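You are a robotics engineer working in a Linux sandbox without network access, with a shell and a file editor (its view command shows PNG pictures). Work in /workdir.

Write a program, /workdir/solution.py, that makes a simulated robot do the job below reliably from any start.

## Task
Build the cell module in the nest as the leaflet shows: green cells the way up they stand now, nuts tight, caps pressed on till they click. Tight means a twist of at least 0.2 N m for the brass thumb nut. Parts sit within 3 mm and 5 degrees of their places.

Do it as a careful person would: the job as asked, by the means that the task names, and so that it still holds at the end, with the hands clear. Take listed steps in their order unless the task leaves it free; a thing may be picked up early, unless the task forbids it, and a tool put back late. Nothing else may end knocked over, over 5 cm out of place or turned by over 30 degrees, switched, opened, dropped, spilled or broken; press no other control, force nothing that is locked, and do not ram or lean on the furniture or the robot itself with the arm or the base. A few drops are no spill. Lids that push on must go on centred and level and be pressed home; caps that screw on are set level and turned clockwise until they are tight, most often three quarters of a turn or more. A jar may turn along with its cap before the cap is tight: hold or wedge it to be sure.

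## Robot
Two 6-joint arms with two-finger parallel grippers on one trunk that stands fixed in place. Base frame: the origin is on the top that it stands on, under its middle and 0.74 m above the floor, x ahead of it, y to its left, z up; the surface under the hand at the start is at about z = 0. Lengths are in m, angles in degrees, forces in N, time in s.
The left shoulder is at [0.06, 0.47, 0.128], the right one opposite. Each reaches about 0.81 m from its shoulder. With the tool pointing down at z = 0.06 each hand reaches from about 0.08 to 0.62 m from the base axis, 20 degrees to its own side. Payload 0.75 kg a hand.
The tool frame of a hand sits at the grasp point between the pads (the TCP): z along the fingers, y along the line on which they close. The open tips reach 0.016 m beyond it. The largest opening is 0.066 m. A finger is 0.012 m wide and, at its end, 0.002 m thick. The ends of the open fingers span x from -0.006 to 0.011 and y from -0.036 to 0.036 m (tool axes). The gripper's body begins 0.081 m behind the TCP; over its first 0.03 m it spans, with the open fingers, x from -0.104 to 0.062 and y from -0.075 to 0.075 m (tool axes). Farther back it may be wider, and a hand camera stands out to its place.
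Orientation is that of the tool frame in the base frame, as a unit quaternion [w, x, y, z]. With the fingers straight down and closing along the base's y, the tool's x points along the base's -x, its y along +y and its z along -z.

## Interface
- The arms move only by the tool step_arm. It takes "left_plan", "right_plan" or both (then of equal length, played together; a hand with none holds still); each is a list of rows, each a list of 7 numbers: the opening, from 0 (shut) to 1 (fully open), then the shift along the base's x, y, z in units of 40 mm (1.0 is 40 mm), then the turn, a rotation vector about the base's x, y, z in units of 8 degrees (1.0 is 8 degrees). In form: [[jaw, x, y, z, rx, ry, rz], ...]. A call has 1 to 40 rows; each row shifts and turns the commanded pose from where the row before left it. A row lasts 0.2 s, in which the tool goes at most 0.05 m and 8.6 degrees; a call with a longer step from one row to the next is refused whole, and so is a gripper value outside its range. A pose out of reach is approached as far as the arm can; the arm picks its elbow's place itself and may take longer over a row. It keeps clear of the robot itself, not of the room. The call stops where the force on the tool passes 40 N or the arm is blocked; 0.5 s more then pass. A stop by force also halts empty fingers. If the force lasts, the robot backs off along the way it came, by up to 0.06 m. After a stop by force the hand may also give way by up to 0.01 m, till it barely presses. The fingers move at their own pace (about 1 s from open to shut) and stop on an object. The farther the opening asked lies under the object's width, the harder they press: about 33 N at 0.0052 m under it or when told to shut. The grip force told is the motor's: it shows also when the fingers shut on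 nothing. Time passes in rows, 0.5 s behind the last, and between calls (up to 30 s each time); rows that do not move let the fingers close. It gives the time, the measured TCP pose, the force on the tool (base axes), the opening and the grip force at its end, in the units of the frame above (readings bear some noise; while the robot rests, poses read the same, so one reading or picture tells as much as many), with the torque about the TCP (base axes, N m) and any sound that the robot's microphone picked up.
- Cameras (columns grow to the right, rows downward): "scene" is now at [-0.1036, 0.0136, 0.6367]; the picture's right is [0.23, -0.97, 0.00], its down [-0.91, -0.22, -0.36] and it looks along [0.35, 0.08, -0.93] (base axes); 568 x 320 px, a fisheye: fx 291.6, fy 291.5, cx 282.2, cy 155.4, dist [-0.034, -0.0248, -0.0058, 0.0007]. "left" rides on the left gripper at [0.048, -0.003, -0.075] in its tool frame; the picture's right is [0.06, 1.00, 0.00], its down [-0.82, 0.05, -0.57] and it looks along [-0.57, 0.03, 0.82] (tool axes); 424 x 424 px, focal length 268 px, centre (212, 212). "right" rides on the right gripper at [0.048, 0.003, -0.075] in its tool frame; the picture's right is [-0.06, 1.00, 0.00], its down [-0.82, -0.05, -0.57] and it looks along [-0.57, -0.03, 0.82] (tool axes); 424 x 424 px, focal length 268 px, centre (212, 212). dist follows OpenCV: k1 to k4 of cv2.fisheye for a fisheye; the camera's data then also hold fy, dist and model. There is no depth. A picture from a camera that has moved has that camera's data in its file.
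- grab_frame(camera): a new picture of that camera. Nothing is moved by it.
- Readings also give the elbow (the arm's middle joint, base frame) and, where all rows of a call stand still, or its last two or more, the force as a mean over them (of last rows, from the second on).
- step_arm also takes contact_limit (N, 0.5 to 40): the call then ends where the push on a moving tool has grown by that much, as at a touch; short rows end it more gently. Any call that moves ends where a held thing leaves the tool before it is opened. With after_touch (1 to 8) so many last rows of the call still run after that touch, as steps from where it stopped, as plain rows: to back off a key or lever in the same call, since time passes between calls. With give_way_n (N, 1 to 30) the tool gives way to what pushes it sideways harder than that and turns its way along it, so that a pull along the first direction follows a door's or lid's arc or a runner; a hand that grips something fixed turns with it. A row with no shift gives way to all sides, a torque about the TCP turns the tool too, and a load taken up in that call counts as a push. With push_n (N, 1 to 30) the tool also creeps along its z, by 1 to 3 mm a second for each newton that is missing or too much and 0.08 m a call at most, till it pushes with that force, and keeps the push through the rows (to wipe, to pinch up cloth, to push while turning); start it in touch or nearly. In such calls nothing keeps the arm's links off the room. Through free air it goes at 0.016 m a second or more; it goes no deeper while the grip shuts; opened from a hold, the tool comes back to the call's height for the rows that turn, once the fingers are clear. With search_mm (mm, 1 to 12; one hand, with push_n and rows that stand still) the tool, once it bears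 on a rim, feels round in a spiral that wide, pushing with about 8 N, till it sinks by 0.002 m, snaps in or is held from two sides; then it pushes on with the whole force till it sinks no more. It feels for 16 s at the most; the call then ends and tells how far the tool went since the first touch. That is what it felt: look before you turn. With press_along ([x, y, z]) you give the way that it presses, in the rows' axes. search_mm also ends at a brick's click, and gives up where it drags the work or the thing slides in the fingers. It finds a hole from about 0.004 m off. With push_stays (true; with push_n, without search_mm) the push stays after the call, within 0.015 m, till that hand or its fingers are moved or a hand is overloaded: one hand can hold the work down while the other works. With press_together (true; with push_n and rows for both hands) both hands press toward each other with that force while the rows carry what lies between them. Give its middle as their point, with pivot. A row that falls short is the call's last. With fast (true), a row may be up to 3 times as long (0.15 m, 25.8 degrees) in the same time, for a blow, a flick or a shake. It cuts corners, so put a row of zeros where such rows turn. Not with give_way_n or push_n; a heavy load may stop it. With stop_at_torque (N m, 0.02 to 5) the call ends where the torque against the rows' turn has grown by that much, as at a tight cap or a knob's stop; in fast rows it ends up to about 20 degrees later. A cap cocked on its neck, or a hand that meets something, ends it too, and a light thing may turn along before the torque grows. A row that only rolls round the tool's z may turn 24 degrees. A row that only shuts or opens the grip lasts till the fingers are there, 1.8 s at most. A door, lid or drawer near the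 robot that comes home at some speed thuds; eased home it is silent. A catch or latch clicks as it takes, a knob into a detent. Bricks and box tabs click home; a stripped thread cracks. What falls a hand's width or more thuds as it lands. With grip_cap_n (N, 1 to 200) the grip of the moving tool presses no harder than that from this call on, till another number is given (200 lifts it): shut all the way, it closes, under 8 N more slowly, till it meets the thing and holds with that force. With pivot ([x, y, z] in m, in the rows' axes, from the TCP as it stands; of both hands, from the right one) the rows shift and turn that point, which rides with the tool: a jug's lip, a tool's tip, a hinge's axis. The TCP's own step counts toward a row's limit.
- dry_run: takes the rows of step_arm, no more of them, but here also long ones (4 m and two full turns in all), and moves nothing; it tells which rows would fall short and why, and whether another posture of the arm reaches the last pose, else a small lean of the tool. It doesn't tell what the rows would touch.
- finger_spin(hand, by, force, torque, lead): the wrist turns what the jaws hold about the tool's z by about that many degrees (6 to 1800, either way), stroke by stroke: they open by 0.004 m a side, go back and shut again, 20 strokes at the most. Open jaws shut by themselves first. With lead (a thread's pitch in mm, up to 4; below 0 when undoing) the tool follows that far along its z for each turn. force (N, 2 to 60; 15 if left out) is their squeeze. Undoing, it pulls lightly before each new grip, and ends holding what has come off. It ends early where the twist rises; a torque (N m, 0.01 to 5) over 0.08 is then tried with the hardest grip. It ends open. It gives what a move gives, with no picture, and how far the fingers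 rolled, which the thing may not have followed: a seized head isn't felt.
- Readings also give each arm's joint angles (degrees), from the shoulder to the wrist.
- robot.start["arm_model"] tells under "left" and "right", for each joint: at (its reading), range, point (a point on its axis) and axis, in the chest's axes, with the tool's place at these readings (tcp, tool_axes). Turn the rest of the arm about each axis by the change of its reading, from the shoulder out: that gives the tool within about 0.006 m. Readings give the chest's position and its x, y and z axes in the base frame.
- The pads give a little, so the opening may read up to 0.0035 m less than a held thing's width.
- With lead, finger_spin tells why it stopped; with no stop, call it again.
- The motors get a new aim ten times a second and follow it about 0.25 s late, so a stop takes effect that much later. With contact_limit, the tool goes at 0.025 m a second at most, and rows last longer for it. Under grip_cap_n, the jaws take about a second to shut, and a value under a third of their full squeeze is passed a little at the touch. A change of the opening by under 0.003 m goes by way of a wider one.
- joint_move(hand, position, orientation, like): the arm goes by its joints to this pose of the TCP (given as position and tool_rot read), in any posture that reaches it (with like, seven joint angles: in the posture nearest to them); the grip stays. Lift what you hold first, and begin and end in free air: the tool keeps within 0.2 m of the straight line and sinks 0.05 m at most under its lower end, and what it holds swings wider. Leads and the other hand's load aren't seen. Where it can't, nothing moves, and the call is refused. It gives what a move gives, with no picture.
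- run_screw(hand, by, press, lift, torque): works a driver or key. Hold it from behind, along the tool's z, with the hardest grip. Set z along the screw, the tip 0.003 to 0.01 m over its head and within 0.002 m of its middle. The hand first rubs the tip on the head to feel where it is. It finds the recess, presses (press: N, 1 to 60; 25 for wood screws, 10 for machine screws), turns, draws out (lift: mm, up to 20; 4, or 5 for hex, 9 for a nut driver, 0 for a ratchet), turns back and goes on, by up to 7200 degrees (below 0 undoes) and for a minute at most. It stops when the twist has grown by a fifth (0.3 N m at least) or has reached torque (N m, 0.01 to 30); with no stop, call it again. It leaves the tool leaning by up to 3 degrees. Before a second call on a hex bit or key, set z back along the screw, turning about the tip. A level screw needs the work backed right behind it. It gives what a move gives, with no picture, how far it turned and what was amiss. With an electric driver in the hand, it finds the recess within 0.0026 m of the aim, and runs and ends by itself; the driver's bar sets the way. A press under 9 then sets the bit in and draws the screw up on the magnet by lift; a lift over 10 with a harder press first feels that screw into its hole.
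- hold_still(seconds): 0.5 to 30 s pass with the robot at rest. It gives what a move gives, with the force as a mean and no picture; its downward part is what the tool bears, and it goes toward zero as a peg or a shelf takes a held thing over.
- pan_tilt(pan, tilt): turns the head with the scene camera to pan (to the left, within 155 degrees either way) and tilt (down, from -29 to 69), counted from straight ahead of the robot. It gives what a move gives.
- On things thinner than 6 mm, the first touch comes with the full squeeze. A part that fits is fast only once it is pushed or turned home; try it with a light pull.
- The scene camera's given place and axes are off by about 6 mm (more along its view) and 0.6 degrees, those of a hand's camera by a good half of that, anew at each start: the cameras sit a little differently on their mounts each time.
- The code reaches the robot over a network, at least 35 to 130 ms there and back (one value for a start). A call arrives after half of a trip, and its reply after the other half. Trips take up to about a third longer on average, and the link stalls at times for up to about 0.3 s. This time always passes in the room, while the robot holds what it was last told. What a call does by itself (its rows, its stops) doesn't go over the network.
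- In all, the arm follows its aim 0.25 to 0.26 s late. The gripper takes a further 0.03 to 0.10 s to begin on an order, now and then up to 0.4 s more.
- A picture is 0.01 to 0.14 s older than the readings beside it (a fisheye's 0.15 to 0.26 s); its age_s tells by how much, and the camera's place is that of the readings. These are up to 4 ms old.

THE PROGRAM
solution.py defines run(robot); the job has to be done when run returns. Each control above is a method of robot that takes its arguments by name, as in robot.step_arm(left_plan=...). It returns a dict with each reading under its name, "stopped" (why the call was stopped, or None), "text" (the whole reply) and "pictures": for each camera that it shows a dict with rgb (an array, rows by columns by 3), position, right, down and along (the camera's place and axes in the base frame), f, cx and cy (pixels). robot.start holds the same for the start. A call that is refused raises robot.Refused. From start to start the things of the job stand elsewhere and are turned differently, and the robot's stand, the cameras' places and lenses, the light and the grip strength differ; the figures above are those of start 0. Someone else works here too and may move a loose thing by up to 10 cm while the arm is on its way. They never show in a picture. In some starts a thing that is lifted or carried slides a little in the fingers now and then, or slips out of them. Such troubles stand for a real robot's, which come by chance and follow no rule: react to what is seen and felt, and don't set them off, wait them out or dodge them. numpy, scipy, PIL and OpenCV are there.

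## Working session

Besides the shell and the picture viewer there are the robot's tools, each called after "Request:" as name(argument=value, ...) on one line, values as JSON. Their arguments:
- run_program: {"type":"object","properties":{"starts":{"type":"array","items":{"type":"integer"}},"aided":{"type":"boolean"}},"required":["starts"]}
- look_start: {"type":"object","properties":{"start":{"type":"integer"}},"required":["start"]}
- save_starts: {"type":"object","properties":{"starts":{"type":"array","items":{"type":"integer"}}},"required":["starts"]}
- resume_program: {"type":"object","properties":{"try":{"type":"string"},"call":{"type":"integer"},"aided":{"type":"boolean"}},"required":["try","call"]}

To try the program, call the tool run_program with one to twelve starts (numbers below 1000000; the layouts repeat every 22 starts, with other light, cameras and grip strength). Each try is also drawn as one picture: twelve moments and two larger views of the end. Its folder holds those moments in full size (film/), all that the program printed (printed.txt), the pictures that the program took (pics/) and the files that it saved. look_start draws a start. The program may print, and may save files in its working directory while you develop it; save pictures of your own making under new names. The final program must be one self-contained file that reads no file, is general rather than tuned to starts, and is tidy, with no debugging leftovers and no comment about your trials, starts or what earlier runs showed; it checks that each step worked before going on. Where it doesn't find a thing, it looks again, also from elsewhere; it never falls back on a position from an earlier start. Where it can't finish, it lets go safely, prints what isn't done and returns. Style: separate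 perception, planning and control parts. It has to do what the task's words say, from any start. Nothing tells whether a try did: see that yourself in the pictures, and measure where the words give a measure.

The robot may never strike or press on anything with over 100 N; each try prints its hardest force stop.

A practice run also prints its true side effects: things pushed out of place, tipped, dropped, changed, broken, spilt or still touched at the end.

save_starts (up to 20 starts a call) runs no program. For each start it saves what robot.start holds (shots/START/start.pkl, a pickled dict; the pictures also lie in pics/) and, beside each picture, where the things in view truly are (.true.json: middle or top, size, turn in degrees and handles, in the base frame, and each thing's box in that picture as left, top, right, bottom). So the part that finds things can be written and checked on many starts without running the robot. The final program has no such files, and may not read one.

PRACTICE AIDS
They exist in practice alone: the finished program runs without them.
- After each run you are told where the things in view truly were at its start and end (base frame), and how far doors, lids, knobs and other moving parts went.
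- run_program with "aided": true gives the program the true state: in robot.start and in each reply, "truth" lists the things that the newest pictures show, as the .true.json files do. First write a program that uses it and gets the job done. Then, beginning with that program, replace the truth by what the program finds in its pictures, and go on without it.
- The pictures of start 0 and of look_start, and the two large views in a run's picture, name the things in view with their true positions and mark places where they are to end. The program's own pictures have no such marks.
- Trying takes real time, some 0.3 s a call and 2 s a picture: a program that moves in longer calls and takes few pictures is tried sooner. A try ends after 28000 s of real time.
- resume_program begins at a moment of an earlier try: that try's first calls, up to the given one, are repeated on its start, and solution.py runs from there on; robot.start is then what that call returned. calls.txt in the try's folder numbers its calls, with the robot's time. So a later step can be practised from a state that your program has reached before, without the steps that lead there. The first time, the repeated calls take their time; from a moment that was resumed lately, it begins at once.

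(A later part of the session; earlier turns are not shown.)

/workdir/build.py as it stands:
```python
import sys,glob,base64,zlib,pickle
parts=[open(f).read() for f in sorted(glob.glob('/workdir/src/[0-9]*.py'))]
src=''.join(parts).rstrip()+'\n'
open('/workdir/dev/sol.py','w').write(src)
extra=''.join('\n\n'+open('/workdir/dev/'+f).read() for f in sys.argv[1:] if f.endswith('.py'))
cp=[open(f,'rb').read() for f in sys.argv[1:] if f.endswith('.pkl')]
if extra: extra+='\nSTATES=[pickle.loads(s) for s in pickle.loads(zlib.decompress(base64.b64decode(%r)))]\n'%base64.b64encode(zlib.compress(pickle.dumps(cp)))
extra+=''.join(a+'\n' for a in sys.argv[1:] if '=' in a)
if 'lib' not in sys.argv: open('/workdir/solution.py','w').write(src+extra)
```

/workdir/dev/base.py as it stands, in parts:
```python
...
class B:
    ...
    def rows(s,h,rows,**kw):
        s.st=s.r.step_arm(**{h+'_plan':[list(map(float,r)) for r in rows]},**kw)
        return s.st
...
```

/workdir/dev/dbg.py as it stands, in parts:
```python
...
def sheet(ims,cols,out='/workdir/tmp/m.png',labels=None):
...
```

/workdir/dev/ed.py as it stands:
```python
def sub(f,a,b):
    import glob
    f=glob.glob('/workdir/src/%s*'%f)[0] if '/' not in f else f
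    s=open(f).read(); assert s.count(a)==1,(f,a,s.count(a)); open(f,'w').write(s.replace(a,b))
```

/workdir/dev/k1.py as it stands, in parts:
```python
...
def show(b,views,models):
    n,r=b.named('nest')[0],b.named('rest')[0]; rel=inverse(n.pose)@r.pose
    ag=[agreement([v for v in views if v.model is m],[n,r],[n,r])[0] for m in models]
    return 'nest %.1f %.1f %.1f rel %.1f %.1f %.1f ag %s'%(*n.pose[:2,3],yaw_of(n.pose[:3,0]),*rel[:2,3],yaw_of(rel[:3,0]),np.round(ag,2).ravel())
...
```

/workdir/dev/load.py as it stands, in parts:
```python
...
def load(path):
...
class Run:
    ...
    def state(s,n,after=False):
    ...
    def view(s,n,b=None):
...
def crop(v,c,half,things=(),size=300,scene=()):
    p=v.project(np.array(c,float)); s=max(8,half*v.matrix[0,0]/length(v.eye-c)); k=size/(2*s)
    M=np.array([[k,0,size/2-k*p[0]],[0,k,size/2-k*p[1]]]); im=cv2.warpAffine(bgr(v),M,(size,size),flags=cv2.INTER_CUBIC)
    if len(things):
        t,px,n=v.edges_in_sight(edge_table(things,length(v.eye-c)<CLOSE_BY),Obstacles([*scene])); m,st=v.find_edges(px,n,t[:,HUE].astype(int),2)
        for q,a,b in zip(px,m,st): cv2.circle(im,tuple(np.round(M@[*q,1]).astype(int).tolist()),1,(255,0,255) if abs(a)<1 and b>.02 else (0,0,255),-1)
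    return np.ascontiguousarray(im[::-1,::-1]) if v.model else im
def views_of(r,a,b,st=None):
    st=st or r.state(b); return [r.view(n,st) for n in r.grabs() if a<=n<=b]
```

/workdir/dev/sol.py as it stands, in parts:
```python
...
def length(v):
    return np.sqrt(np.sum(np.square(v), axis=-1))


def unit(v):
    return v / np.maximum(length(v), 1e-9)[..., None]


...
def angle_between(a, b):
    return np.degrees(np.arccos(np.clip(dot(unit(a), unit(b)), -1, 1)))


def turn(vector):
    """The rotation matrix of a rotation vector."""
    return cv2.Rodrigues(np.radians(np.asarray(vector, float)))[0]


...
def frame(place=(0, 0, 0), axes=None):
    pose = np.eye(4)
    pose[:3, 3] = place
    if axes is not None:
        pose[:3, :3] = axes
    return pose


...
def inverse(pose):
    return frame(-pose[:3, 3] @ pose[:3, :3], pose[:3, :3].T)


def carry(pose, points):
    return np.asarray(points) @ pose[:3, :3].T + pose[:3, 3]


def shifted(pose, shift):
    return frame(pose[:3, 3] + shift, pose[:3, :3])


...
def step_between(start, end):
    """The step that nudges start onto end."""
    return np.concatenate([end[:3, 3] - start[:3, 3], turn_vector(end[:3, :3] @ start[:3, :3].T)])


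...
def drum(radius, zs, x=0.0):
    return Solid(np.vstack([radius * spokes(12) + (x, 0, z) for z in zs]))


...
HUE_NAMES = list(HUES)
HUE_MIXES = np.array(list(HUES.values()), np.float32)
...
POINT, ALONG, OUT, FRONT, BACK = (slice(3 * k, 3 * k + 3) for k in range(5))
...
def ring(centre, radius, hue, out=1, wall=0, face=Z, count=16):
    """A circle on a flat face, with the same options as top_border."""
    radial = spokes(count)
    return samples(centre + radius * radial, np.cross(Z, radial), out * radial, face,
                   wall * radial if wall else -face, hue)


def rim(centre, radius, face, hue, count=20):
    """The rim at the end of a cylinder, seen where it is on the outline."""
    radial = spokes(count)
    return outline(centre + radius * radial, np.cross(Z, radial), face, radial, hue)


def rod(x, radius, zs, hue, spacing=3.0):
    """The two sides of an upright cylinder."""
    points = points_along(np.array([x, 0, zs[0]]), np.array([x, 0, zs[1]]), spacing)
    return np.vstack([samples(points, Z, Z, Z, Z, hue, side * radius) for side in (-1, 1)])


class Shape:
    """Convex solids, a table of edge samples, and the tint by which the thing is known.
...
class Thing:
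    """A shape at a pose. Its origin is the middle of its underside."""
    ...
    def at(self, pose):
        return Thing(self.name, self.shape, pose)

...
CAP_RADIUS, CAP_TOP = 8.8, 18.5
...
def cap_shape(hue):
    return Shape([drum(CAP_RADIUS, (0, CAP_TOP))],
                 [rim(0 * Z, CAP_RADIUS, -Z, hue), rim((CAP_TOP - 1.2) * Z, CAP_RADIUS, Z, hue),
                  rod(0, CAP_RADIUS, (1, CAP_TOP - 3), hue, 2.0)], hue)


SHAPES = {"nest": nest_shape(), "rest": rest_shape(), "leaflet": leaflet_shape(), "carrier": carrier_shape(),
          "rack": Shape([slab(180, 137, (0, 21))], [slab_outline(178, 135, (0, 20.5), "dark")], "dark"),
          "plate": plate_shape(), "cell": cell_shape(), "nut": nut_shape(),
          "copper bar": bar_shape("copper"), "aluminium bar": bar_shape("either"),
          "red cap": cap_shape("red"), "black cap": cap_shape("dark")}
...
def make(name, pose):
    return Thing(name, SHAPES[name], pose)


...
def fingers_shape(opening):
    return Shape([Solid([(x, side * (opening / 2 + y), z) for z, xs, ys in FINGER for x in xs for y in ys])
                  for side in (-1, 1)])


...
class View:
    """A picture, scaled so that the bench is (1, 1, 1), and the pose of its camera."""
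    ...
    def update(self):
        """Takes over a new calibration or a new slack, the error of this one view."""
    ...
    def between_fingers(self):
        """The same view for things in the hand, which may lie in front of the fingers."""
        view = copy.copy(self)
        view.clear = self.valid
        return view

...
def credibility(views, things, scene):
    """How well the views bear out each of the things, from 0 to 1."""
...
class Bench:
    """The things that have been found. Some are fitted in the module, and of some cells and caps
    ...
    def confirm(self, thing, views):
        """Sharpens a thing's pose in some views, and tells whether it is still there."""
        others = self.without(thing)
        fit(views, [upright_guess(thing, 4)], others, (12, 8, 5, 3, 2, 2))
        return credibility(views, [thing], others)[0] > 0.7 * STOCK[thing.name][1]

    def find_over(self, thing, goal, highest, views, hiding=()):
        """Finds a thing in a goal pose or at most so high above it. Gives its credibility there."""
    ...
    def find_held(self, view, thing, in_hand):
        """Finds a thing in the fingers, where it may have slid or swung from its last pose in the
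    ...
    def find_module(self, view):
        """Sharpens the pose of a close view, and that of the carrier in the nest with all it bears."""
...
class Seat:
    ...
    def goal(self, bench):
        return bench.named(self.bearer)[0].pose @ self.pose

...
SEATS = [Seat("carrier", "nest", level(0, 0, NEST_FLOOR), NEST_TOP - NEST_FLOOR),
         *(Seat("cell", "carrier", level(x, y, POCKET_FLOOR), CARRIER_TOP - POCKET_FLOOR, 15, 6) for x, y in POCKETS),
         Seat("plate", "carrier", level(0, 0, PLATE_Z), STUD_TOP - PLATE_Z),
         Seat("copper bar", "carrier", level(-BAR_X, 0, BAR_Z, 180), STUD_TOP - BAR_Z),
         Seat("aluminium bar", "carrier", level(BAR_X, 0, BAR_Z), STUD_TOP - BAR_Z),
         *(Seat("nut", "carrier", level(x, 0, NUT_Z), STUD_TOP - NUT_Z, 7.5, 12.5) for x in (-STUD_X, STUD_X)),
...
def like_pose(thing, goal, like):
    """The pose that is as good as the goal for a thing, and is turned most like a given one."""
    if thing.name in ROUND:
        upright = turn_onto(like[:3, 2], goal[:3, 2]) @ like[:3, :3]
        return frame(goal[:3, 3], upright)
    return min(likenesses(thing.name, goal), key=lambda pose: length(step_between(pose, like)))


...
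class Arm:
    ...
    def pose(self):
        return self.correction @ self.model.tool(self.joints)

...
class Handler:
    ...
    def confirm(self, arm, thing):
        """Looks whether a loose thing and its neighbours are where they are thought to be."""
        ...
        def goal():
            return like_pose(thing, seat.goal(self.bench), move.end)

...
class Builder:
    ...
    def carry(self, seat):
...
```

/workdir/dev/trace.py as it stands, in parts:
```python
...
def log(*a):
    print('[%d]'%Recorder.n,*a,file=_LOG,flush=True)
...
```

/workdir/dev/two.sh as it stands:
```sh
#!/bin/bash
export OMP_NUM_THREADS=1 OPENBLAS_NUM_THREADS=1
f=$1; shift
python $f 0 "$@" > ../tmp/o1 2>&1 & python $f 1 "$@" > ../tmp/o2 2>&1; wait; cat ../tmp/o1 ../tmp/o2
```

```bash
cd /workdir/dev && cat > s5.py <<'E'
from load import *
import re
ims=[];labs=[]
for f in sorted(glob.glob('/workdir/runs/02[2-6]_*/log.txt')):
    nm=f.split('/')[-2]; r=None
    for l in open(f):
        m=re.match(r'\[(\d+)\]\s+over black cap (\d\.\d\d) \[(.*?)\].*slack \[(.*)\]',l)
        if m and m[4].split()!=['0.','0.','0.']:
            n=int(m[1]); r=r or Run(nm); b=r.state(n); v=r.view(n,b); b.bench.find_module(v); v2=v.between_fingers()
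            seat=SEATS[-2]; cap=make('black cap',shifted(seat.goal(b.bench),np.array(m[3].split()[:3],float)))
            ims.append(crop(v2,cap.centre,24,[cap],size=260,scene=[v.fingers,*[t for t in b.bench.things if t.name!='black cap']])); labs.append('%s %d %s z%s'%(nm[:3]+nm[9:],n,m[2],m[3].split()[2]))
sheet(ims,6,labels=labs)
E
python s5.py
```

```text
(no output)
```

View /workdir/tmp/m.png

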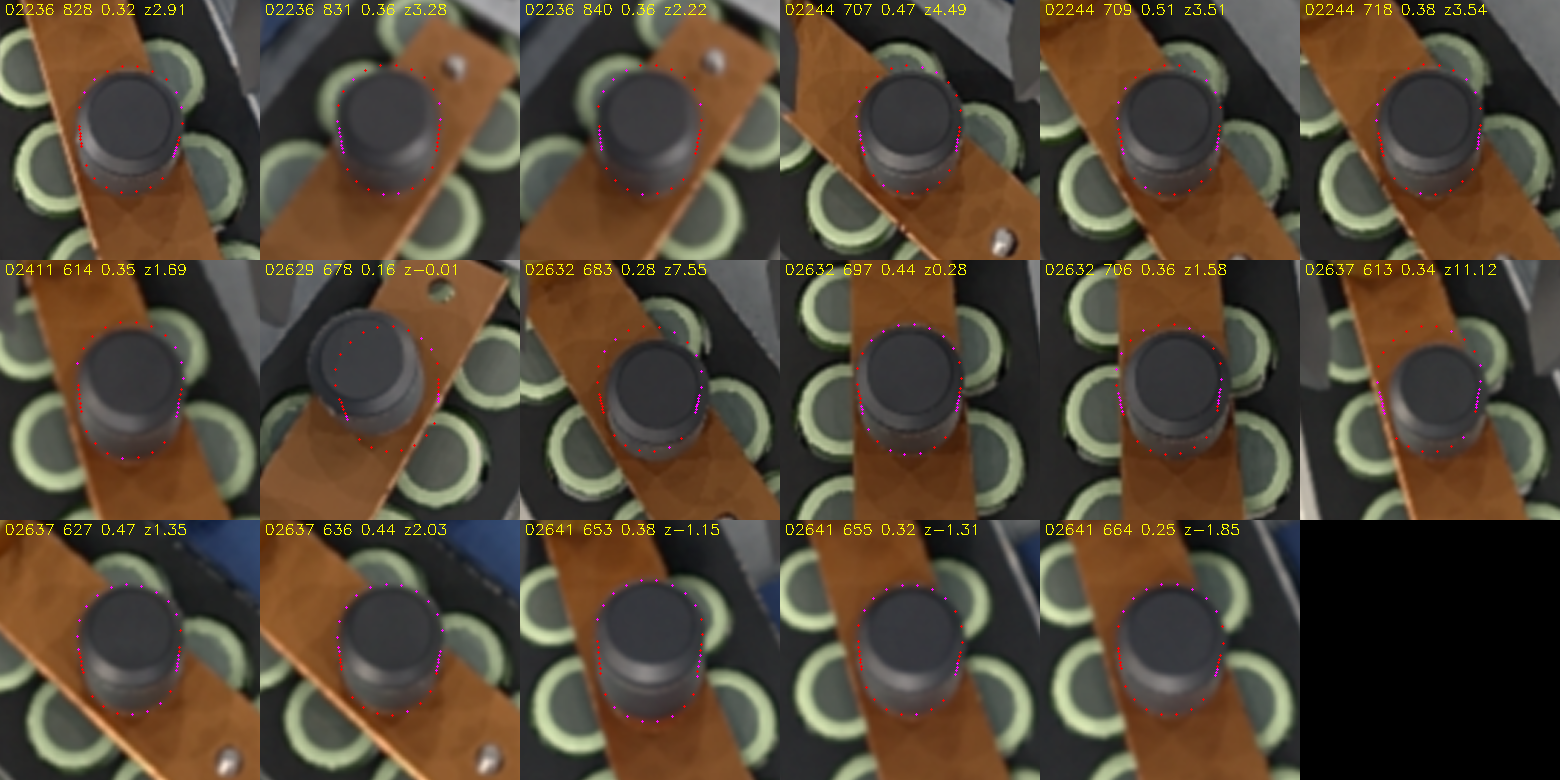

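```bash
cd /workdir && L(){ awk -F'[][]' -v a=$2 -v b=$3 '$2>=a && $2<=b' runs/$1/log.txt | sed 's/  */ /g; s/\[ /[/g' | cut -c1-120 | grep -v "CHECKP"; }; L 026_start41 484 515;  L 026_start41 544 560; echo; L 026_start32 612 645; cd dev; cat > s6.py <<'E'
from load import *
import re
ims=[];labs=[]
for f in sorted(glob.glob('/workdir/runs/02[2-6]_*/log.txt')):
    nm=f.split('/')[-2]; on=False; k=0
    for l in open(f):
        if 'PLAN' in l: on='black cap' in l; k=0
        m=re.match(r'\[(\d+)\]\s+sight (\S+) moved \[(.*?)\]',l)
        if m and on and k<2:
            k+=1; im=cv2.imread(f[:-7]+'o%04d_sight.jpg'%int(m[1])); ims.append(cv2.resize(im[370:590,320:540],(260,260),interpolation=cv2.INTER_CUBIC)); labs.append('%s %s %s %s'%(nm[:3]+nm[9:],m[1],m[2],m[3].split()[4]))
sheet(ims,6,labels=labs)
E
python s6.py
```

```text
[484] over nut 0.52 [-0.06 0.3 5.36 0.35 0.33 0. ] side 0.3 up 5.4 ptp 0.2 slack [-0.4 0.08 0.81]
[486] shut 25.9 [0.7 4.1 1.1]
[487] rolled 315.7 to 157.3 twist 0.10 25.9 [0.2 -1.6 -0.9]
[490] over nut 0.55 [-0.2 0.16 4.39 0.3 0.27 -0. ] side 0.3 up 4.4 ptp 0.2 slack [-0.28 0.04 0.79]
[494] shut 25.3 [1.1 2.7 0.4]
[495] rolled 315.9 to 158.2 twist 0.02 25.3 [1.7 6.4 -0.3]
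[498] over nut 0.53 [-0.22 0.48 3.22 -0.02 0.78 0. ] side 0.5 up 3.2 ptp 0.4 slack [-0.22 -0.13 0.92]
[500] shut 26.2 [-0.1 1.6 6.5]
[501] rolled 313.7 to 157.0 twist 0.27 25.2 [2.1 3.1 5.7]
[504] over nut 0.53 [0.05 0.65 2.87 0.17 0.55 0. ] side 0.6 up 2.9 ptp 0.3 slack [-0.3 0.25 0.88]
[508] shut 25.5 [3.5 12.3 0.9]
[509] >> step_arm stopped in row 11 (right hand): the held thing left the tool; the commanded
[509] rolled 72.6 to -84.4 twist -0.03 0.1 [1.4 1.2 1.2]
[510] rolled 1.9 to -82.5 twist 0.05 0.1 [1. 0.4 0.5]
[511] rolled 2.5 to -80.0 twist 0.05 0.1 [0.3 -1.3 -0.6]
[512] rolled 2.7 to -77.3 twist 0.06 0.1 [0.7 1.5 1.1]
[513] rolled 2.4 to -74.9 twist 0.05 0.1 [0.7 1.2 1.7]
[514] rolled 2.5 to -72.4 twist 0.05 0.1 [0.3 -0.8 -0.6]
[515] rolled 2.5 to -69.9 twist 0.03 0.1 [-0.3 0. 1.3]
[544] over nut 0.57 [0.23 -0.24 3.34 0.2 0.1 0. ] side 0.4 up 3.3 ptp 0.1 slack [-0.75 0.11 0.66]
[548] shut 25.8 [3.8 17. 1. ]
[549] >> step_arm stopped in row 9 (right hand): the torque grew by the amount asked; the com
[549] rolled 54.3 to -103.3 twist -0.38 24.4 [0.3 -1.6 -0.8]
[550] rolled -0.4 to -103.7 twist 0.07 24.4 [0. 2.6 1.5]
[551] rolled 0.1 to -103.6 twist 0.44 24.4 [-0.4 -2.6 0.2]
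[555] over nut 0.54 [-0.95 -1.29 1.48 -0.28 0.55 -0. ] side 1.6 up 1.5 ptp 0.3 slack [-0.05 0.04 0.41]
[555] PLAN nut right cost 0.28 final [381.8 48.1 -0. ] [-0. 0. 75.] lean 15 15 grip [-2.8 0. 19.6] [0. 165. 0.] open 40 
[557] confirm nut True 0.64 [0.18 0.34 0.01 0. -0. 0. ]

[612] rolled 1.6 to -100.4 twist 0.21 19.0 [4.7 1.1 2.1]
[613] rolled 1.2 to -99.2 twist 0.39 18.5 [-2. -6.6 -2.7]
[614] rolled 4.9 to -94.3 twist 0.00 12.7 [-0.6 -6. -0.3]
[615] rolled 2.3 to -92.0 twist 0.04 12.1 [-0.7 -5.9 0.9]
[616] rolled 1.6 to -90.4 twist 0.17 11.8 [2.4 -3.2 2.7]
[617] rolled 3.8 to -86.6 twist -0.03 8.7 [-0.2 -6.7 4.2]
[618] rolled 2.7 to -83.9 twist -0.06 7.2 [-0.7 -8.9 5.9]
[619] rolled 2.2 to -81.7 twist -0.02 6.2 [-3.2 -10.4 2.8]
[623] over nut 0.23 [-0.31 0.49 10.57 -0.2 -0.2 -0. ] side 0.6 up 10.6 ptp 0.1 slack [-1.23 -0.23 0.24]
[623] SETBACK the nut does not sit in its seat
[623] FORGET nut [268.8 -182.4 94.5] [-0.3 -0.1 44.6]
[633] over nut 0.80 [1.04 -1.37 0.58 0.32 -0.09 0. ] side 1.8 up 0.6 ptp 0.1 slack [0. 0. 0.]
[633] found nut 0.68 [270.2 -184.3 84.6] [0.3 -0.2 44.6] tilt 0
[636] over nut 0.60 [0.93 -1.26 1.75 0.05 0.16 -0. ] side 1.6 up 1.8 ptp 0.1 slack [-0.01 0.1 0.74]
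[640] shut 26.0 [-4.7 -6.4 0.7]
[641] >> step_arm stopped in row 21 (right hand): the torque grew by the amount asked; the co
[641] rolled 158.8 to 0.9 twist -0.23 24.7 [-1.7 -0.4 4.4]
[642] rolled -0.3 to 0.7 twist 0.14 24.7 [1.7 1.9 5.3]
[643] rolled 2.3 to 2.9 twist 0.17 24.6 [-0.2 0.1 5.4]
[644] rolled 2.2 to 5.2 twist 0.33 24.3 [-2.5 -3.6 3.1]
[645] rolled 2.3 to 7.5 twist 0.29 24.2 [0.3 -0.9 3.5]
```

View /workdir/tmp/m.png

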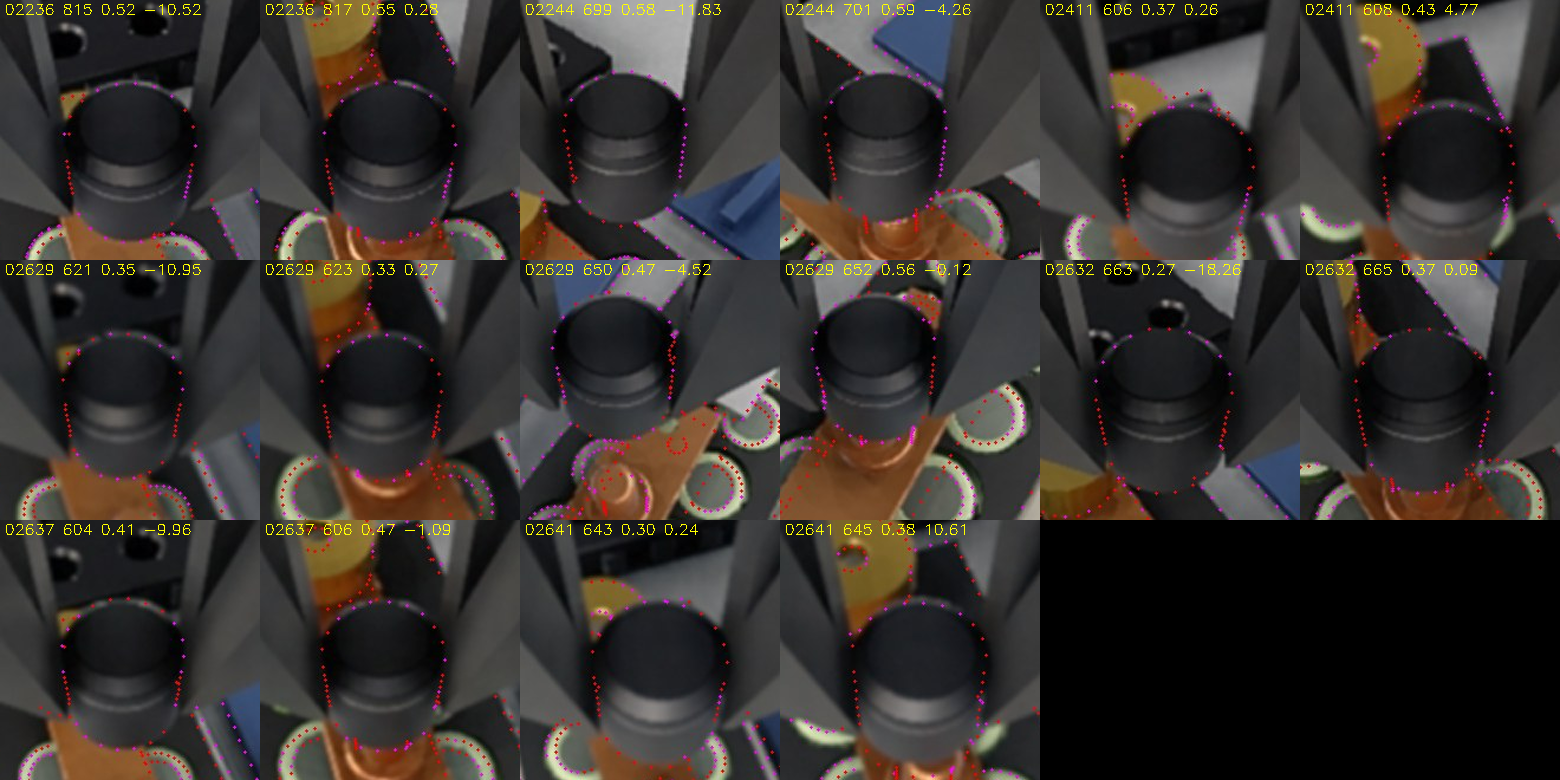

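```bash
cd /workdir && cat > dev/s7.py <<'E'
import glob,re,sys
for f in sorted(glob.glob('/workdir/runs/%s_*/log.txt'%sys.argv[1])):
    nm=f.split('/')[-2]; cur=[]; 
    for l in open(f):
        m=re.match(r'\[(\d+)\]\s+rolled (\S+) to (\S+) twist (\S+) (\S+)',l)
        if m and (float(m[2])<300 or abs(float(m[4]))>.2): cur.append('%.0f:%s/%.0f'%(float(m[2]),m[4],float(m[5])))
        elif 'left the tool' in l and 'step_arm' in l: cur.append('LEFT')
        elif 'over nut' in l and cur: print(nm[:3]+nm[9:],l.split()[0],' '.join(cur),'| up',l.split('up ')[1].split()[0]); cur=[]
E
python dev/s7.py '02[2-6]'; for f in runs/02[2-6]_*/log.txt; do awk '/PLAN/{on=($0~/red cap/);k=0} /sight/{if(on&&k<2){k++; print}}' $f; done | sed 's/  */ /g; s/\[ /[/g' | cut -d']' -f1,2
```

```text
02236 [555] LEFT | up 10.2
02236 [624] 174:-0.30/25 -0:0.21/25 1:0.39/25 3:0.44/25 | up 4.5
02236 [672] LEFT | up 10.4
02236 [803] 297:-0.19/25 -0:0.25/25 1:0.43/25 | up 4.7
02244 [591] 299:-0.25/25 -0:0.14/25 1:0.38/25 2:0.40/25 2:0.42/25 | up 0.5
02244 [675] 314:0.38/25 | up 3.0
02244 [687] 17:-0.13/25 -0:0.26/25 1:0.36/25 2:0.52/25 | up 2.6
02411 [507] 315:0.27/25 | up 3.2
02411 [518] 55:-0.23/24 -0:0.13/24 1:0.42/24 | up 2.6
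02411 [594] 297:-0.16/25 -0:0.20/25 2:0.34/25 2:0.40/25 2:0.43/25 | up 3.1
02516 [492] -0:0.25/25 1:0.42/25 | up 3.3
02519 [487] 0:0.30/25 1:0.44/25 | up 4.7
02629 [532] 128:-0.30/26 -0:0.10/26 2:0.22/25 1:0.40/25 2:0.44/25 | up 6.2
02629 [609] 296:-0.13/25 -0:0.26/25 2:0.39/25 2:0.40/25 2:0.44/25 | up 3.1
02632 [527] 69:-0.27/24 -0:0.15/24 0:0.42/24 | up 2.4
02632 [604] 313:0.41/26 | up 2.8
02632 [623] 47:-0.04/21 2:0.03/21 2:0.09/21 2:0.11/20 3:0.11/19 2:0.21/19 1:0.39/18 5:0.00/13 2:0.04/12 2:0.17/12 4:-0.03/9 3:-0.06/7 2:-0.02/6 | up 10.6
02632 [651] 159:-0.23/25 -0:0.14/25 2:0.17/25 2:0.33/24 2:0.29/24 3:0.31/24 2:0.42/24 | up 4.6
02637 [479] 300:-0.12/25 -0:0.25/26 2:0.32/26 3:0.26/26 4:0.12/25 1:0.38/25 2:0.46/25 | up 4.6
02637 [562] 44:-0.18/25 -0:0.20/25 2:0.25/25 3:0.30/25 2:0.37/25 2:0.47/25 | up 3.1
02641 [504] 314:0.27/25 | up 2.9
02641 [525] LEFT 73:-0.03/0 2:0.05/0 2:0.05/0 3:0.06/0 2:0.05/0 2:0.05/0 2:0.03/0 2:0.06/0 2:0.06/0 3:0.06/0 3:0.08/0 2:0.05/0 3:0.06/0 | up 2.6
02641 [555] 54:-0.38/24 -0:0.07/24 0:0.44/24 | up 1.5
02641 [631] 65:-0.21/23 -0:0.22/23 1:0.54/23 | up 1.4
[853] sight 0.54 moved [-3.12 -0.09 7.16 -0.03 9.57 0.22
[870] sight 0.43 moved [1.11 -0.35 -2.61 -0.05 -0.25 -0.11
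[887] sight 0.62 moved [0.74 -0.04 0.04 -0.01 0.61 -0.02
[889] sight 0.77 moved [3.22 0.12 -0.83 0.02 11.46 0.03
[941] sight 0.91 moved [-0.37 -0.05 -0.01 0.06 -3.68 0. 
[943] sight 0.80 moved [-0.05 -0.04 0.02 -0.05 -0.39 -0.01
[730] sight 0.64 moved [-0.37 0.18 0.13 -0.02 -4.79 -0.01
[732] sight 0.83 moved [0. -0.02 -0.47 -0.06 -1.79 -0.01
[626] sight 0.59 moved [-0.51 -0.12 0.24 0.06 -1.9 -0. 
[628] sight 0.63 moved [-0.57 0.1 -0.11 0.03 -3.71 0.01
[719] sight 0.37 moved [-0.01 -0.22 -0.04 -0. 0.11 0.02
[721] sight 0.36 moved [0.3 0.04 -0.12 -0. 0.8 0.01
[659] sight 0.78 moved [-0.75 -0.18 2.46 -0.08 -0.68 0.01
[661] sight 0.77 moved [-0.24 -0.02 -0.05 -0.12 -1.06 -0.01
[700] sight 0.80 moved [-0.65 0.05 0.1 0.09 -5.76 0.02
[702] sight 0.77 moved [-0.06 0.02 0.06 0.04 -0.88 0.01
```

```bash
cd /workdir/dev && cat > s8.py <<'E'
from load import *
import re
ims=[];labs=[]
for f in sorted(glob.glob('/workdir/runs/02[2-6]_*/log.txt')):
    nm=f.split('/')[-2]; on=False; k=0; r=None
    for l in open(f):
        if 'PLAN' in l: on='red cap' in l or ('black cap' in l and nm in('022_start44','026_start32')); k=0
        m=re.match(r'\[(\d+)\]\s+sight (\S+) moved \[(.*?)\]',l)
        if m and on and k<1:
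            k+=1; r=r or Run(nm); n=int(m[1]); v=r.view(n); c=carry(v.tool,(2.5,0,11.))
            ims.append(crop(v,c,17,size=390)); labs.append('%s %s'%(nm[:3]+nm[9:],m[1]))
sheet(ims[:8],4,labels=labs[:8])
E
python s8.py
```

```text
(no output)
```

View /workdir/tmp/m.png

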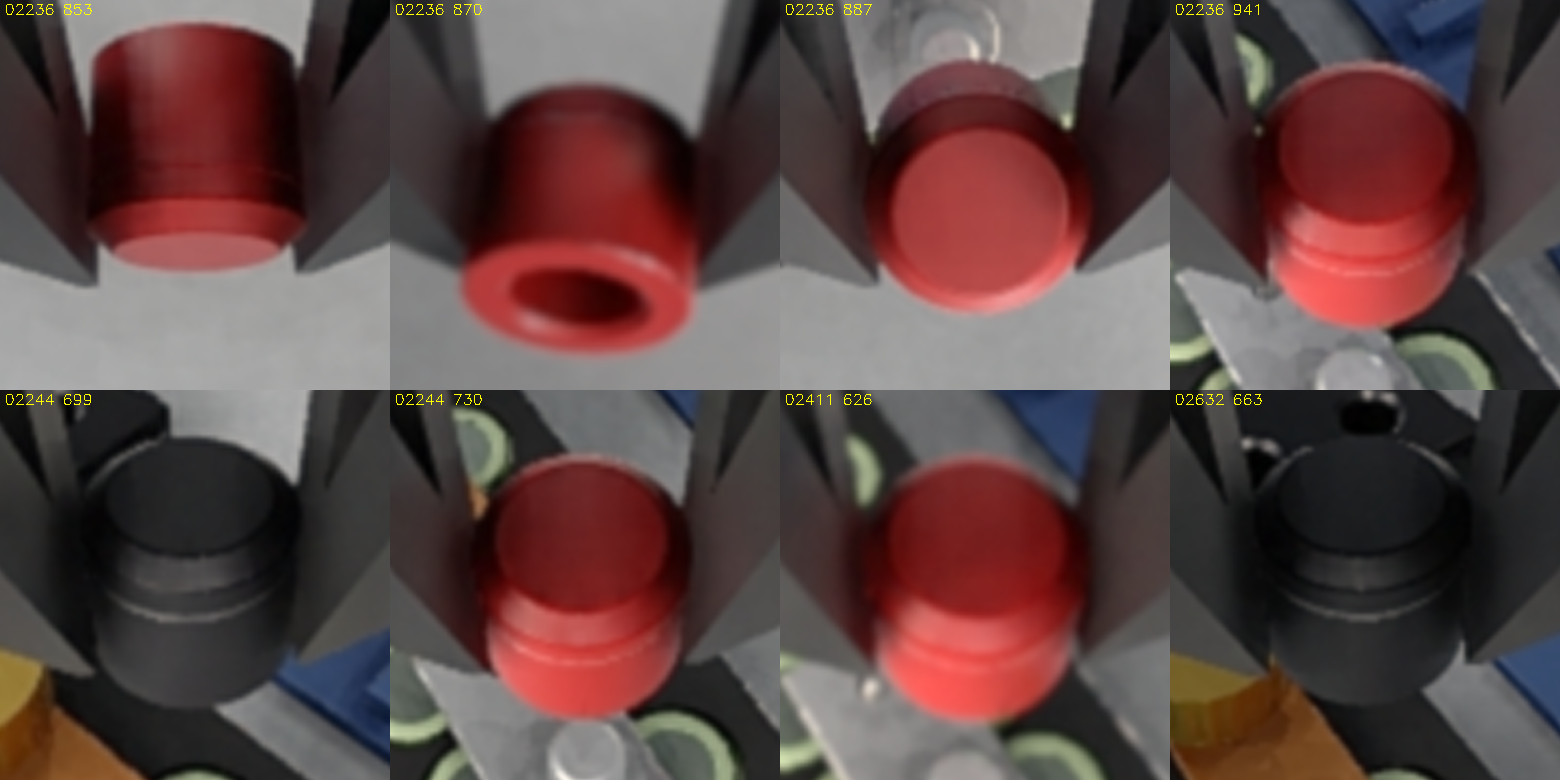

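```bash
cd /workdir/dev && python - <<'E'
from ed import sub
sub('20','''# An edge is sought where a mix of red, green and blue falls; "either" takes a rise as well.
HUES = {"light": (1 / 3, 1 / 3, 1 / 3), "dark": (-1 / 3, -1 / 3, -1 / 3),
        "either": (1 / 3, 1 / 3, 1 / 3), "green": (-0.5, 1, -0.5), "blue": (-1, 0, 1),
''','''# An edge is sought where a mix of red, green and blue falls. "either" takes a rise as well, and
# "any" takes every change of colour.
HUES = {"light": (1 / 3, 1 / 3, 1 / 3), "dark": (-1 / 3, -1 / 3, -1 / 3), "any": (0, 0, 0),
        "either": (1 / 3, 1 / 3, 1 / 3), "green": (-0.5, 1, -0.5), "blue": (-1, 0, 1),
''')
sub('30','''        profile = np.einsum("nsc,nc->ns", colours, HUE_MIXES[hues]) / 3
        fall = profile[:, :-2] - profile[:, 2:]
        fall = np.where((hues == HUE_NAMES.index("either"))[:, None], np.abs(fall), fall)
''','''        changes = (colours[:, :-2] - colours[:, 2:]) / 3
        fall = np.einsum("nsc,nc->ns", changes, HUE_MIXES[hues])
        either, every = (hues == HUE_NAMES.index(name) for name in ("either", "any"))
        fall[either], fall[every] = np.abs(fall[either]), 0.6 * length(changes[every])
''')
E
python ../build.py lib; cat > s9.py <<'E'
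from load import *
import re,sol
D=[]
for f in sorted(glob.glob('/workdir/runs/02[2-6]_*/log.txt')):
    nm=f.split('/')[-2]; cap=None; r=None
    for l in open(f):
        if 'PLAN' in l:
            m=re.match(r'\[\d+\] PLAN (\w+ cap) .*final \[(.*?)\] \[(.*?)\].*grip \[(.*?)\] \[(.*?)\]',l); cap=None
            if m:
                v=lambda s:np.array(s.split(),float); cap=m[1]; pose=frame(v(m[2]),turn(v(m[3]))); grip=frame(v(m[4]),turn(v(m[5]))); k=0
                if angle_between(pose[:3,2],Z)>5: cap=None
        m=re.match(r'\[(\d+)\]\s+(sight|confirm|over) ',l)
        if m and cap and (m[2]=='sight' and k<2 or m[2]!='sight' and cap in l and 'slack [0. 0. 0.]' not in l):
            n=int(m[1]); r=r or Run(nm); b=r.state(n); vw=r.view(n,b); others=[t for t in b.bench.things if t.name!=cap]
            if m[2]=='sight': k+=1; D.append(('hand',cap,nm,n,vw,inverse(grip),others))
            elif m[2]=='confirm':
                if k==0 and 'False 0.00' not in l: D.append(('bench',cap,nm,n,vw,pose,others))
            elif nm!='026_start29':
                b.bench.find_module(vw); D.append(('post',cap,nm,n,vw,SEATS[-2 if 'black' in cap else -1].goal(b.bench),[t for t in b.bench.things if t.name!=cap]))
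for d in D: d[4].others=[]; d[4].arm=None
pickle.dump([(k,c,nm,n,v,p,[(t.name,t.pose) for t in o if t.name in SHAPES]) for k,c,nm,n,v,p,o in [(*d[:4],{a:b for a,b in vars(d[4]).items() if a not in('fingers',)},*d[5:]) for d in D]],open('../tmp/caps.pkl','wb'))
import collections; print(collections.Counter((d[0],d[1]) for d in D))
E
python s9.py; cat > s10.py <<'E'
from load import *
import sol
D=[]
for k,c,nm,n,vd,p,o in pickle.load(open('../tmp/caps.pkl','rb')):
    v=View.__new__(View); vars(v).update(vd); v.fingers=Thing('fingers',fingers_shape(round(v.opening)),v.tool); D.append((k,c,nm,n,v,p,[make(*t) for t in o]))
def shape(hue,R,zs,rt,zt,h2=None):
    h2=h2 or hue
    old=SHAPES[('red' if hue=='red' else 'black')+' cap']
    det=[rim(0*Z,R,-Z,h2,28),rim(zs*Z,R,Z,h2,28),ring(zt*Z,rt,'any',count=20),rod(0,R,(1,zs-1),h2,2.0)]
    return Shape(old.solids,[old.edges],hue,det)
def evaluate(shapes,kinds,caps,verbose=False):
    out=[]
    for k,c,nm,n,v,p,o in D:
        if k not in kinds or c not in caps: continue
        b=Bench(); b.things+=o; t=Thing(c,shapes[c],p); b.things.append(t)
        if k=='bench': b.confirm(t,[v]); s=credibility([v],[t],o)[0]; d=step_between(p,t.pose)
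        elif k=='post': s=b.find_over(t,p,15,[v.between_fingers()],[v.fingers]); d=step_between(p,t.pose)
        else: ih,s=b.find_held(v,t,p); d=step_between(p,ih)
        out.append((s,*d))
    return np.array(out)
if __name__=='__main__':
    P=np.array([8.8,16.5,7.0,18.5])
    def f(P):
        S={'red cap':shape('red',*P,'any'),'black cap':shape('dark',*P,'any')}
        return evaluate(S,['bench','post','hand'],['red cap','black cap'])[:,0].mean()
    best=f(P); print(best)
    for step in (0.5,0.25):
        for i in range(4):
            for sg in (1,-1):
                while True:
                    Q=P.copy(); Q[i]+=sg*step*(0.5 if i in(0,2) else 1); s=f(Q)
                    if s<=best: break
                    P,best=Q,s; print(P,best,flush=True)
E
timeout 500 python s10.py
```

```text
Counter({('hand', 'black cap'): 16, ('post', 'black cap'): 16, ('bench', 'black cap'): 12, ('hand', 'red cap'): 12, ('post', 'red cap'): 12, ('bench', 'red cap'): 6})
0.6211365650991407
[ 9.05 16.5   7.   18.5 ] 0.630695356220264
[ 9.05 16.    7.   18.5 ] 0.6408539968700196
[ 9.05 15.5   7.   18.5 ] 0.6475675261063631
[ 9.05 15.5   6.75 18.5 ] 0.66914710170884
[ 9.05 15.5   6.75 18.  ] 0.6880857340210899
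[ 9.05 15.5   6.75 17.5 ] 0.6962759932691155
[ 9.05 15.25  6.75 17.5 ] 0.6995141627776923
```

```bash
cd /workdir/dev && cat > s11.py <<'E'
from s10 import *
for label,S in (('old',SHAPES),('any',{'red cap':shape('red',9,15.5,6.8,17.7,'any'),'black cap':shape('dark',9,15.5,6.8,17.7,'any')}),('own',{'red cap':shape('red',9,15.5,6.8,17.7),'black cap':shape('dark',9,15.5,6.8,17.7)})):
    for c in ('red cap','black cap'):
        for k in ('bench','post','hand'):
            a=evaluate(S,[k],[c]); print(label,c,k,'score',np.percentile(a[:,0],[0,50,100]).round(2),{'bench':'xy %s'%np.abs(a[:,1:3]).max(0).round(1),'post':'z %s'%np.sort(a[:,3]).round(1),'hand':'swing %s z %s'%(np.sort(a[:,5]).round(0),np.percentile(a[:,3],[0,50,100]).round(1))}[k])
E
python s11.py
```

```text
old red cap bench score [0.45 0.69 0.7 ] xy [0.6 0.8]
old red cap post score [0.51 0.74 0.76] z [0.6 1.8 2.  2.  2.1 2.5 2.8 2.8 2.9 3.1 3.5 3.5]
old red cap hand score [0.27 0.75 0.9 ] swing [-6. -6. -5. -5. -5. -5. -4. -4. -4. -4.  0.  0.] z [-0.3 -0.1  0.3]
old black cap bench score [0.15 0.51 0.72] xy [1.5 2. ]
old black cap post score [0.26 0.37 0.49] z [-1.8 -1.4 -1.1 -0.1  0.3  0.6  1.2  1.4  1.5  1.8  1.8  1.8  2.1  2.4  2.8  6.8]
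old black cap hand score [0.18 0.43 0.56] swing [-19. -12. -11. -11.  -6.  -6.  -6.  -5.  -5.  -5.  -5.  -0.   5.   5.   6.  11.] z [-3.2 -0.1  3.1]
any red cap bench score [0.54 0.73 0.81] xy [1.5 0.4]
any red cap post score [0.69 0.76 0.83] z [1.3 1.5 1.6 1.7 1.8 2.1 2.1 2.5 2.7 3.1 3.3 3.5]
any red cap hand score [0.61 0.78 0.93] swing [-2. -2. -2. -2. -2. -1. -1. -1. -1. -0.  0.  0.] z [-3.  -0.7  0.2]
any black cap bench score [0.39 0.64 0.74] xy [1.4 1.7]
any black cap post score [0.6  0.72 0.8 ] z [-0.4  0.2  0.6  0.8  0.8  0.9  1.1  1.2  1.3  1.6  1.6  2.2  2.3  2.3  2.6  2.9]
any black cap hand score [0.41 0.59 0.77] swing [-4. -4. -4. -4. -3. -3. -3. -2. -2. -1. -1. -1.  0.  0.  1.  1.] z [-3.5 -2.7  2.8]
own red cap bench score [0.63 0.76 0.82] xy [1.4 0.4]
own red cap post score [0.72 0.78 0.84] z [1.1 1.8 1.8 1.9 1.9 2.  2.2 2.3 2.5 2.6 2.7 2.9]
own red cap hand score [0.42 0.75 0.88] swing [-2. -2. -2. -2. -2. -2. -1. -1. -1. -1.  0.  0.] z [-2.7 -0.6  0. ]
own black cap bench score [0.47 0.64 0.75] xy [1.6 1.7]
own black cap post score [0.18 0.49 0.57] z [0.3 0.5 1.  1.6 1.9 1.9 2.2 2.2 2.3 2.5 2.6 2.6 2.7 3.2 3.5 5.6]
own black cap hand score [0.31 0.43 0.64] swing [-5. -5. -5. -4. -3. -2. -2. -2. -1. -1. -1. -1. -0.  1.  1.  4.] z [-3.6 -1.6  0.3]
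```

```bash
cd /workdir/dev && python - <<'E'
from ed import sub
sub('20','CAP_RADIUS, CAP_TOP = 8.8, 18.5','CAP_RADIUS, CAP_SHOULDER, CAP_TOP = 9.0, 15.5, 17.8')
sub('20','''    return Shape([drum(CAP_RADIUS, (0, CAP_TOP))],
                 [rim(0 * Z, CAP_RADIUS, -Z, hue), rim((CAP_TOP - 1.2) * Z, CAP_RADIUS, Z, hue),
                  rod(0, CAP_RADIUS, (1, CAP_TOP - 3), hue, 2.0)], hue)
''','''    def contour(hue, count):
        return [rim(0 * Z, CAP_RADIUS, -Z, hue, count), rim(CAP_SHOULDER * Z, CAP_RADIUS, Z, hue, count),
                rod(0, CAP_RADIUS, (1, CAP_SHOULDER - 1), hue, 2.0)]

    return Shape([drum(CAP_RADIUS, (0, CAP_TOP))], contour(tint, 20), tint,
                 [*contour("any", 28), ring(CAP_TOP * Z, 6.8, "any", count=20)])
''')
sub('20','def cap_shape(hue):','def cap_shape(tint):')
sub('30','''        points = table[:, POINT]
        slopes =''','''        points = table[:, POINT]
        self.lengths = length(np.cross(table[:, ALONG], unit(points - view.eye)))
        slopes =''')
sub('30','''        met += np.bincount(matches.owners, matches.met, len(things))
        seen += np.bincount(matches.owners, minlength=len(things))
''','''        met += np.bincount(matches.owners, matches.met * matches.lengths, len(things))
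        seen += np.bincount(matches.owners, matches.lengths, len(things))
''')
sub('30','''"""For each thing the share of its edges that the views confirm, and how many they show."""''','''"""For each thing the share of its edges that the views confirm, and how many they show.
    Foreshortened edges count less."""''')
sub('35','scores = shares * seen / (seen + 10)','scores = shares * seen / (seen + 8)')
E
python ../build.py lib; cat > s12.py <<'E'
from load import *
import re,sol
half=int(sys.argv[1]); rows=[]
for f in sorted(glob.glob('/workdir/runs/%s_*/log.txt'%sys.argv[2]))[half::2]:
    nm=f.split('/')[-2]; r=Run(nm); k=0
    for l in open(f):
        m=re.match(r'\[(\d+)\]\s+over (.*?) (\d\.\d\d) \[.*side (\S+) up (\S+) ptp (\S+) slack \[(.*)\]',l)
        if not m or int(m[1])>800: continue
        n=int(m[1]); multi=m[7].split()==['0.','0.','0.']; k+=1
        if not multi and m[2] in('cell','nut') and float(m[3])>.6-.2*(m[2]=='nut') and k%4: continue
        b=r.state(n-1); bench=b.bench; seat=SEATS[len(bench.module)]
        if seat.name!=m[2]: continue
        goal=seat.goal(bench); t=make(seat.name,goal); bench.things=[x for x in bench.things if x in bench.module or x.name!=seat.name or length((x.pose-goal)[:2,3])>20]
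        if multi: vs=views_of(r,max(c for c in r.cps if c<n),n,b)[-4:]; s=bench.find_over(t,goal,seat.mouth+3,vs)
        else: v=r.view(n,b); bench.find_module(v); goal=seat.goal(bench); s=bench.find_over(t,goal,seat.mouth+3,[v.between_fingers()],[v.fingers])
        d=t.corners-t.at(like_pose(t,goal,t.pose)).corners
        rows.append((m[2]+' multi'*multi,nm[:3]+nm[9:],n,float(m[3]),s,length(d[:,:2]).max(),d[:,2].mean(),np.ptp(d[:,2])))
pickle.dump(rows,open('../tmp/over%d.pkl'%half,'wb'))
E
cat > s13.py <<'E'
import pickle,numpy as np
R=sum((pickle.load(open('../tmp/over%d.pkl'%h,'rb')) for h in (0,1)),[])
for k in sorted({r[0] for r in R}):
    v=sorted((r for r in R if r[0]==k),key=lambda r:r[4]); a=np.array([r[4:] for r in v])
    print(k,len(v),'score',np.percentile(a[:,0],[0,25,50,100]).round(2),'side',np.percentile(a[:,1],[50,100]).round(1),'up',np.percentile(a[:,2],[0,50,100]).round(1),'ptp',np.percentile(a[:,3],[50,100]).round(1))
    print('     ',' '.join('%s/%d:%.2f>%.2f'%r[1:5] for r in v[:6]))
E
time bash two.sh s12.py '02[4-6]'; python s13.py
```

```text
aluminium bar 10 score [0.39 0.56 0.59 0.64] side [1.3 1.7] up [1.1 1.8 3.3] ptp [0.6 1.8]
      0252/463:0.38>0.39 02411/413:0.49>0.52 02629/450:0.56>0.56 02637/395:0.55>0.57 0257/472:0.57>0.58 02516/419:0.57>0.60
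aluminium bar multi 1 score [0.51 0.51 0.51 0.51] side [0.8 0.8] up [-0.6 -0.6 -0.6] ptp [0.2 0.2]
      02411/422:0.50>0.51
black cap 11 score [0.38 0.68 0.71 0.81] side [1.1 1.8] up [-0.4  1.3  9. ] ptp [0.2 0.4]
      02629/678:0.16>0.38 02641/653:0.38>0.61 02411/614:0.35>0.67 02641/664:0.25>0.69 02637/627:0.47>0.71 02637/636:0.44>0.71
black cap multi 6 score [0.36 0.48 0.62 0.75] side [1.6 2.7] up [-1.5  0.1  6.1] ptp [0.1 0.2]
      02629/697:0.36>0.36 02629/687:0.33>0.45 02641/686:0.58>0.57 02641/674:0.66>0.66 02637/623:0.62>0.69 02632/693:0.73>0.75
carrier 15 score [0.34 0.74 0.77 0.81] side [1.  4.7] up [-1.5 -0.8  7.9] ptp [0.9 2.8]
      02510/212:0.34>0.34 02411/105:0.71>0.71 02632/105:0.72>0.72 02641/121:0.73>0.73 02516/121:0.74>0.75 02629/106:0.76>0.76
carrier multi 1 score [0.61 0.61 0.61 0.61] side [5. 5.] up [-1. -1. -1.] ptp [1.5 1.5]
      02510/222:0.45>0.61
cell 46 score [0.2  0.78 0.81 0.86] side [0.7 1.5] up [-1.   1.1  2.2] ptp [0.1 0.3]
      02639/322:0.23>0.20 02510/256:0.23>0.26 02526/288:0.43>0.45 02518/413:0.59>0.55 02526/391:0.65>0.66 02641/264:0.70>0.76
cell multi 2 score [0.31 0.34 0.37 0.42] side [2.2 2.8] up [-0.5  0.3  1.1] ptp [0.5 0.8]
      02639/331:0.31>0.31 02510/266:0.40>0.42
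copper bar 11 score [0.57 0.74 0.8  0.89] side [1.3 2.9] up [-0.2  1.1  2.7] ptp [0.6 2. ]
      02516/388:0.50>0.57 02535/417:0.68>0.66 02629/426:0.67>0.72 02637/375:0.72>0.75 02411/392:0.79>0.78 02641/411:0.79>0.80
nut 30 score [0.23 0.54 0.57 0.7 ] side [0.6 1.6] up [ 1.3  5.7 10.1] ptp [0.3 0.5]
      02632/623:0.23>0.23 02632/508:0.43>0.37 02637/464:0.49>0.47 02632/476:0.47>0.50 0252/509:0.51>0.50 02637/432:0.47>0.50
nut multi 2 score [0.56 0.62 0.67 0.78] side [1.5 1.8] up [-0.2  0.2  0.6] ptp [0.3 0.4]
      02641/541:0.60>0.56 02632/633:0.80>0.78
plate 12 score [0.74 0.77 0.79 0.81] side [0.9 1.8] up [-0.5  0.9  2. ] ptp [0.8 1.4]
      02632/383:0.74>0.74 02516/368:0.75>0.74 02518/492:0.76>0.75 02535/396:0.77>0.78 02629/384:0.78>0.79 02637/355:0.78>0.79
plate multi 2 score [0.08 0.09 0.11 0.13] side [2.2 2.3] up [-4.3 -0.9  2.4] ptp [1.8 2.7]
      02515/377:0.08>0.08 02515/385:0.13>0.13
red cap 8 score [0.66 0.69 0.71 0.76] side [1.1 1.7] up [1.2 1.9 2.7] ptp [0.2 0.4]
      02411/634:0.75>0.66 02411/645:0.71>0.67 02632/728:0.49>0.70 02637/668:0.74>0.71 02411/636:0.73>0.72 02641/708:0.68>0.75
real	0m17.144s
user	0m27.697s
sys	0m0.362s
```

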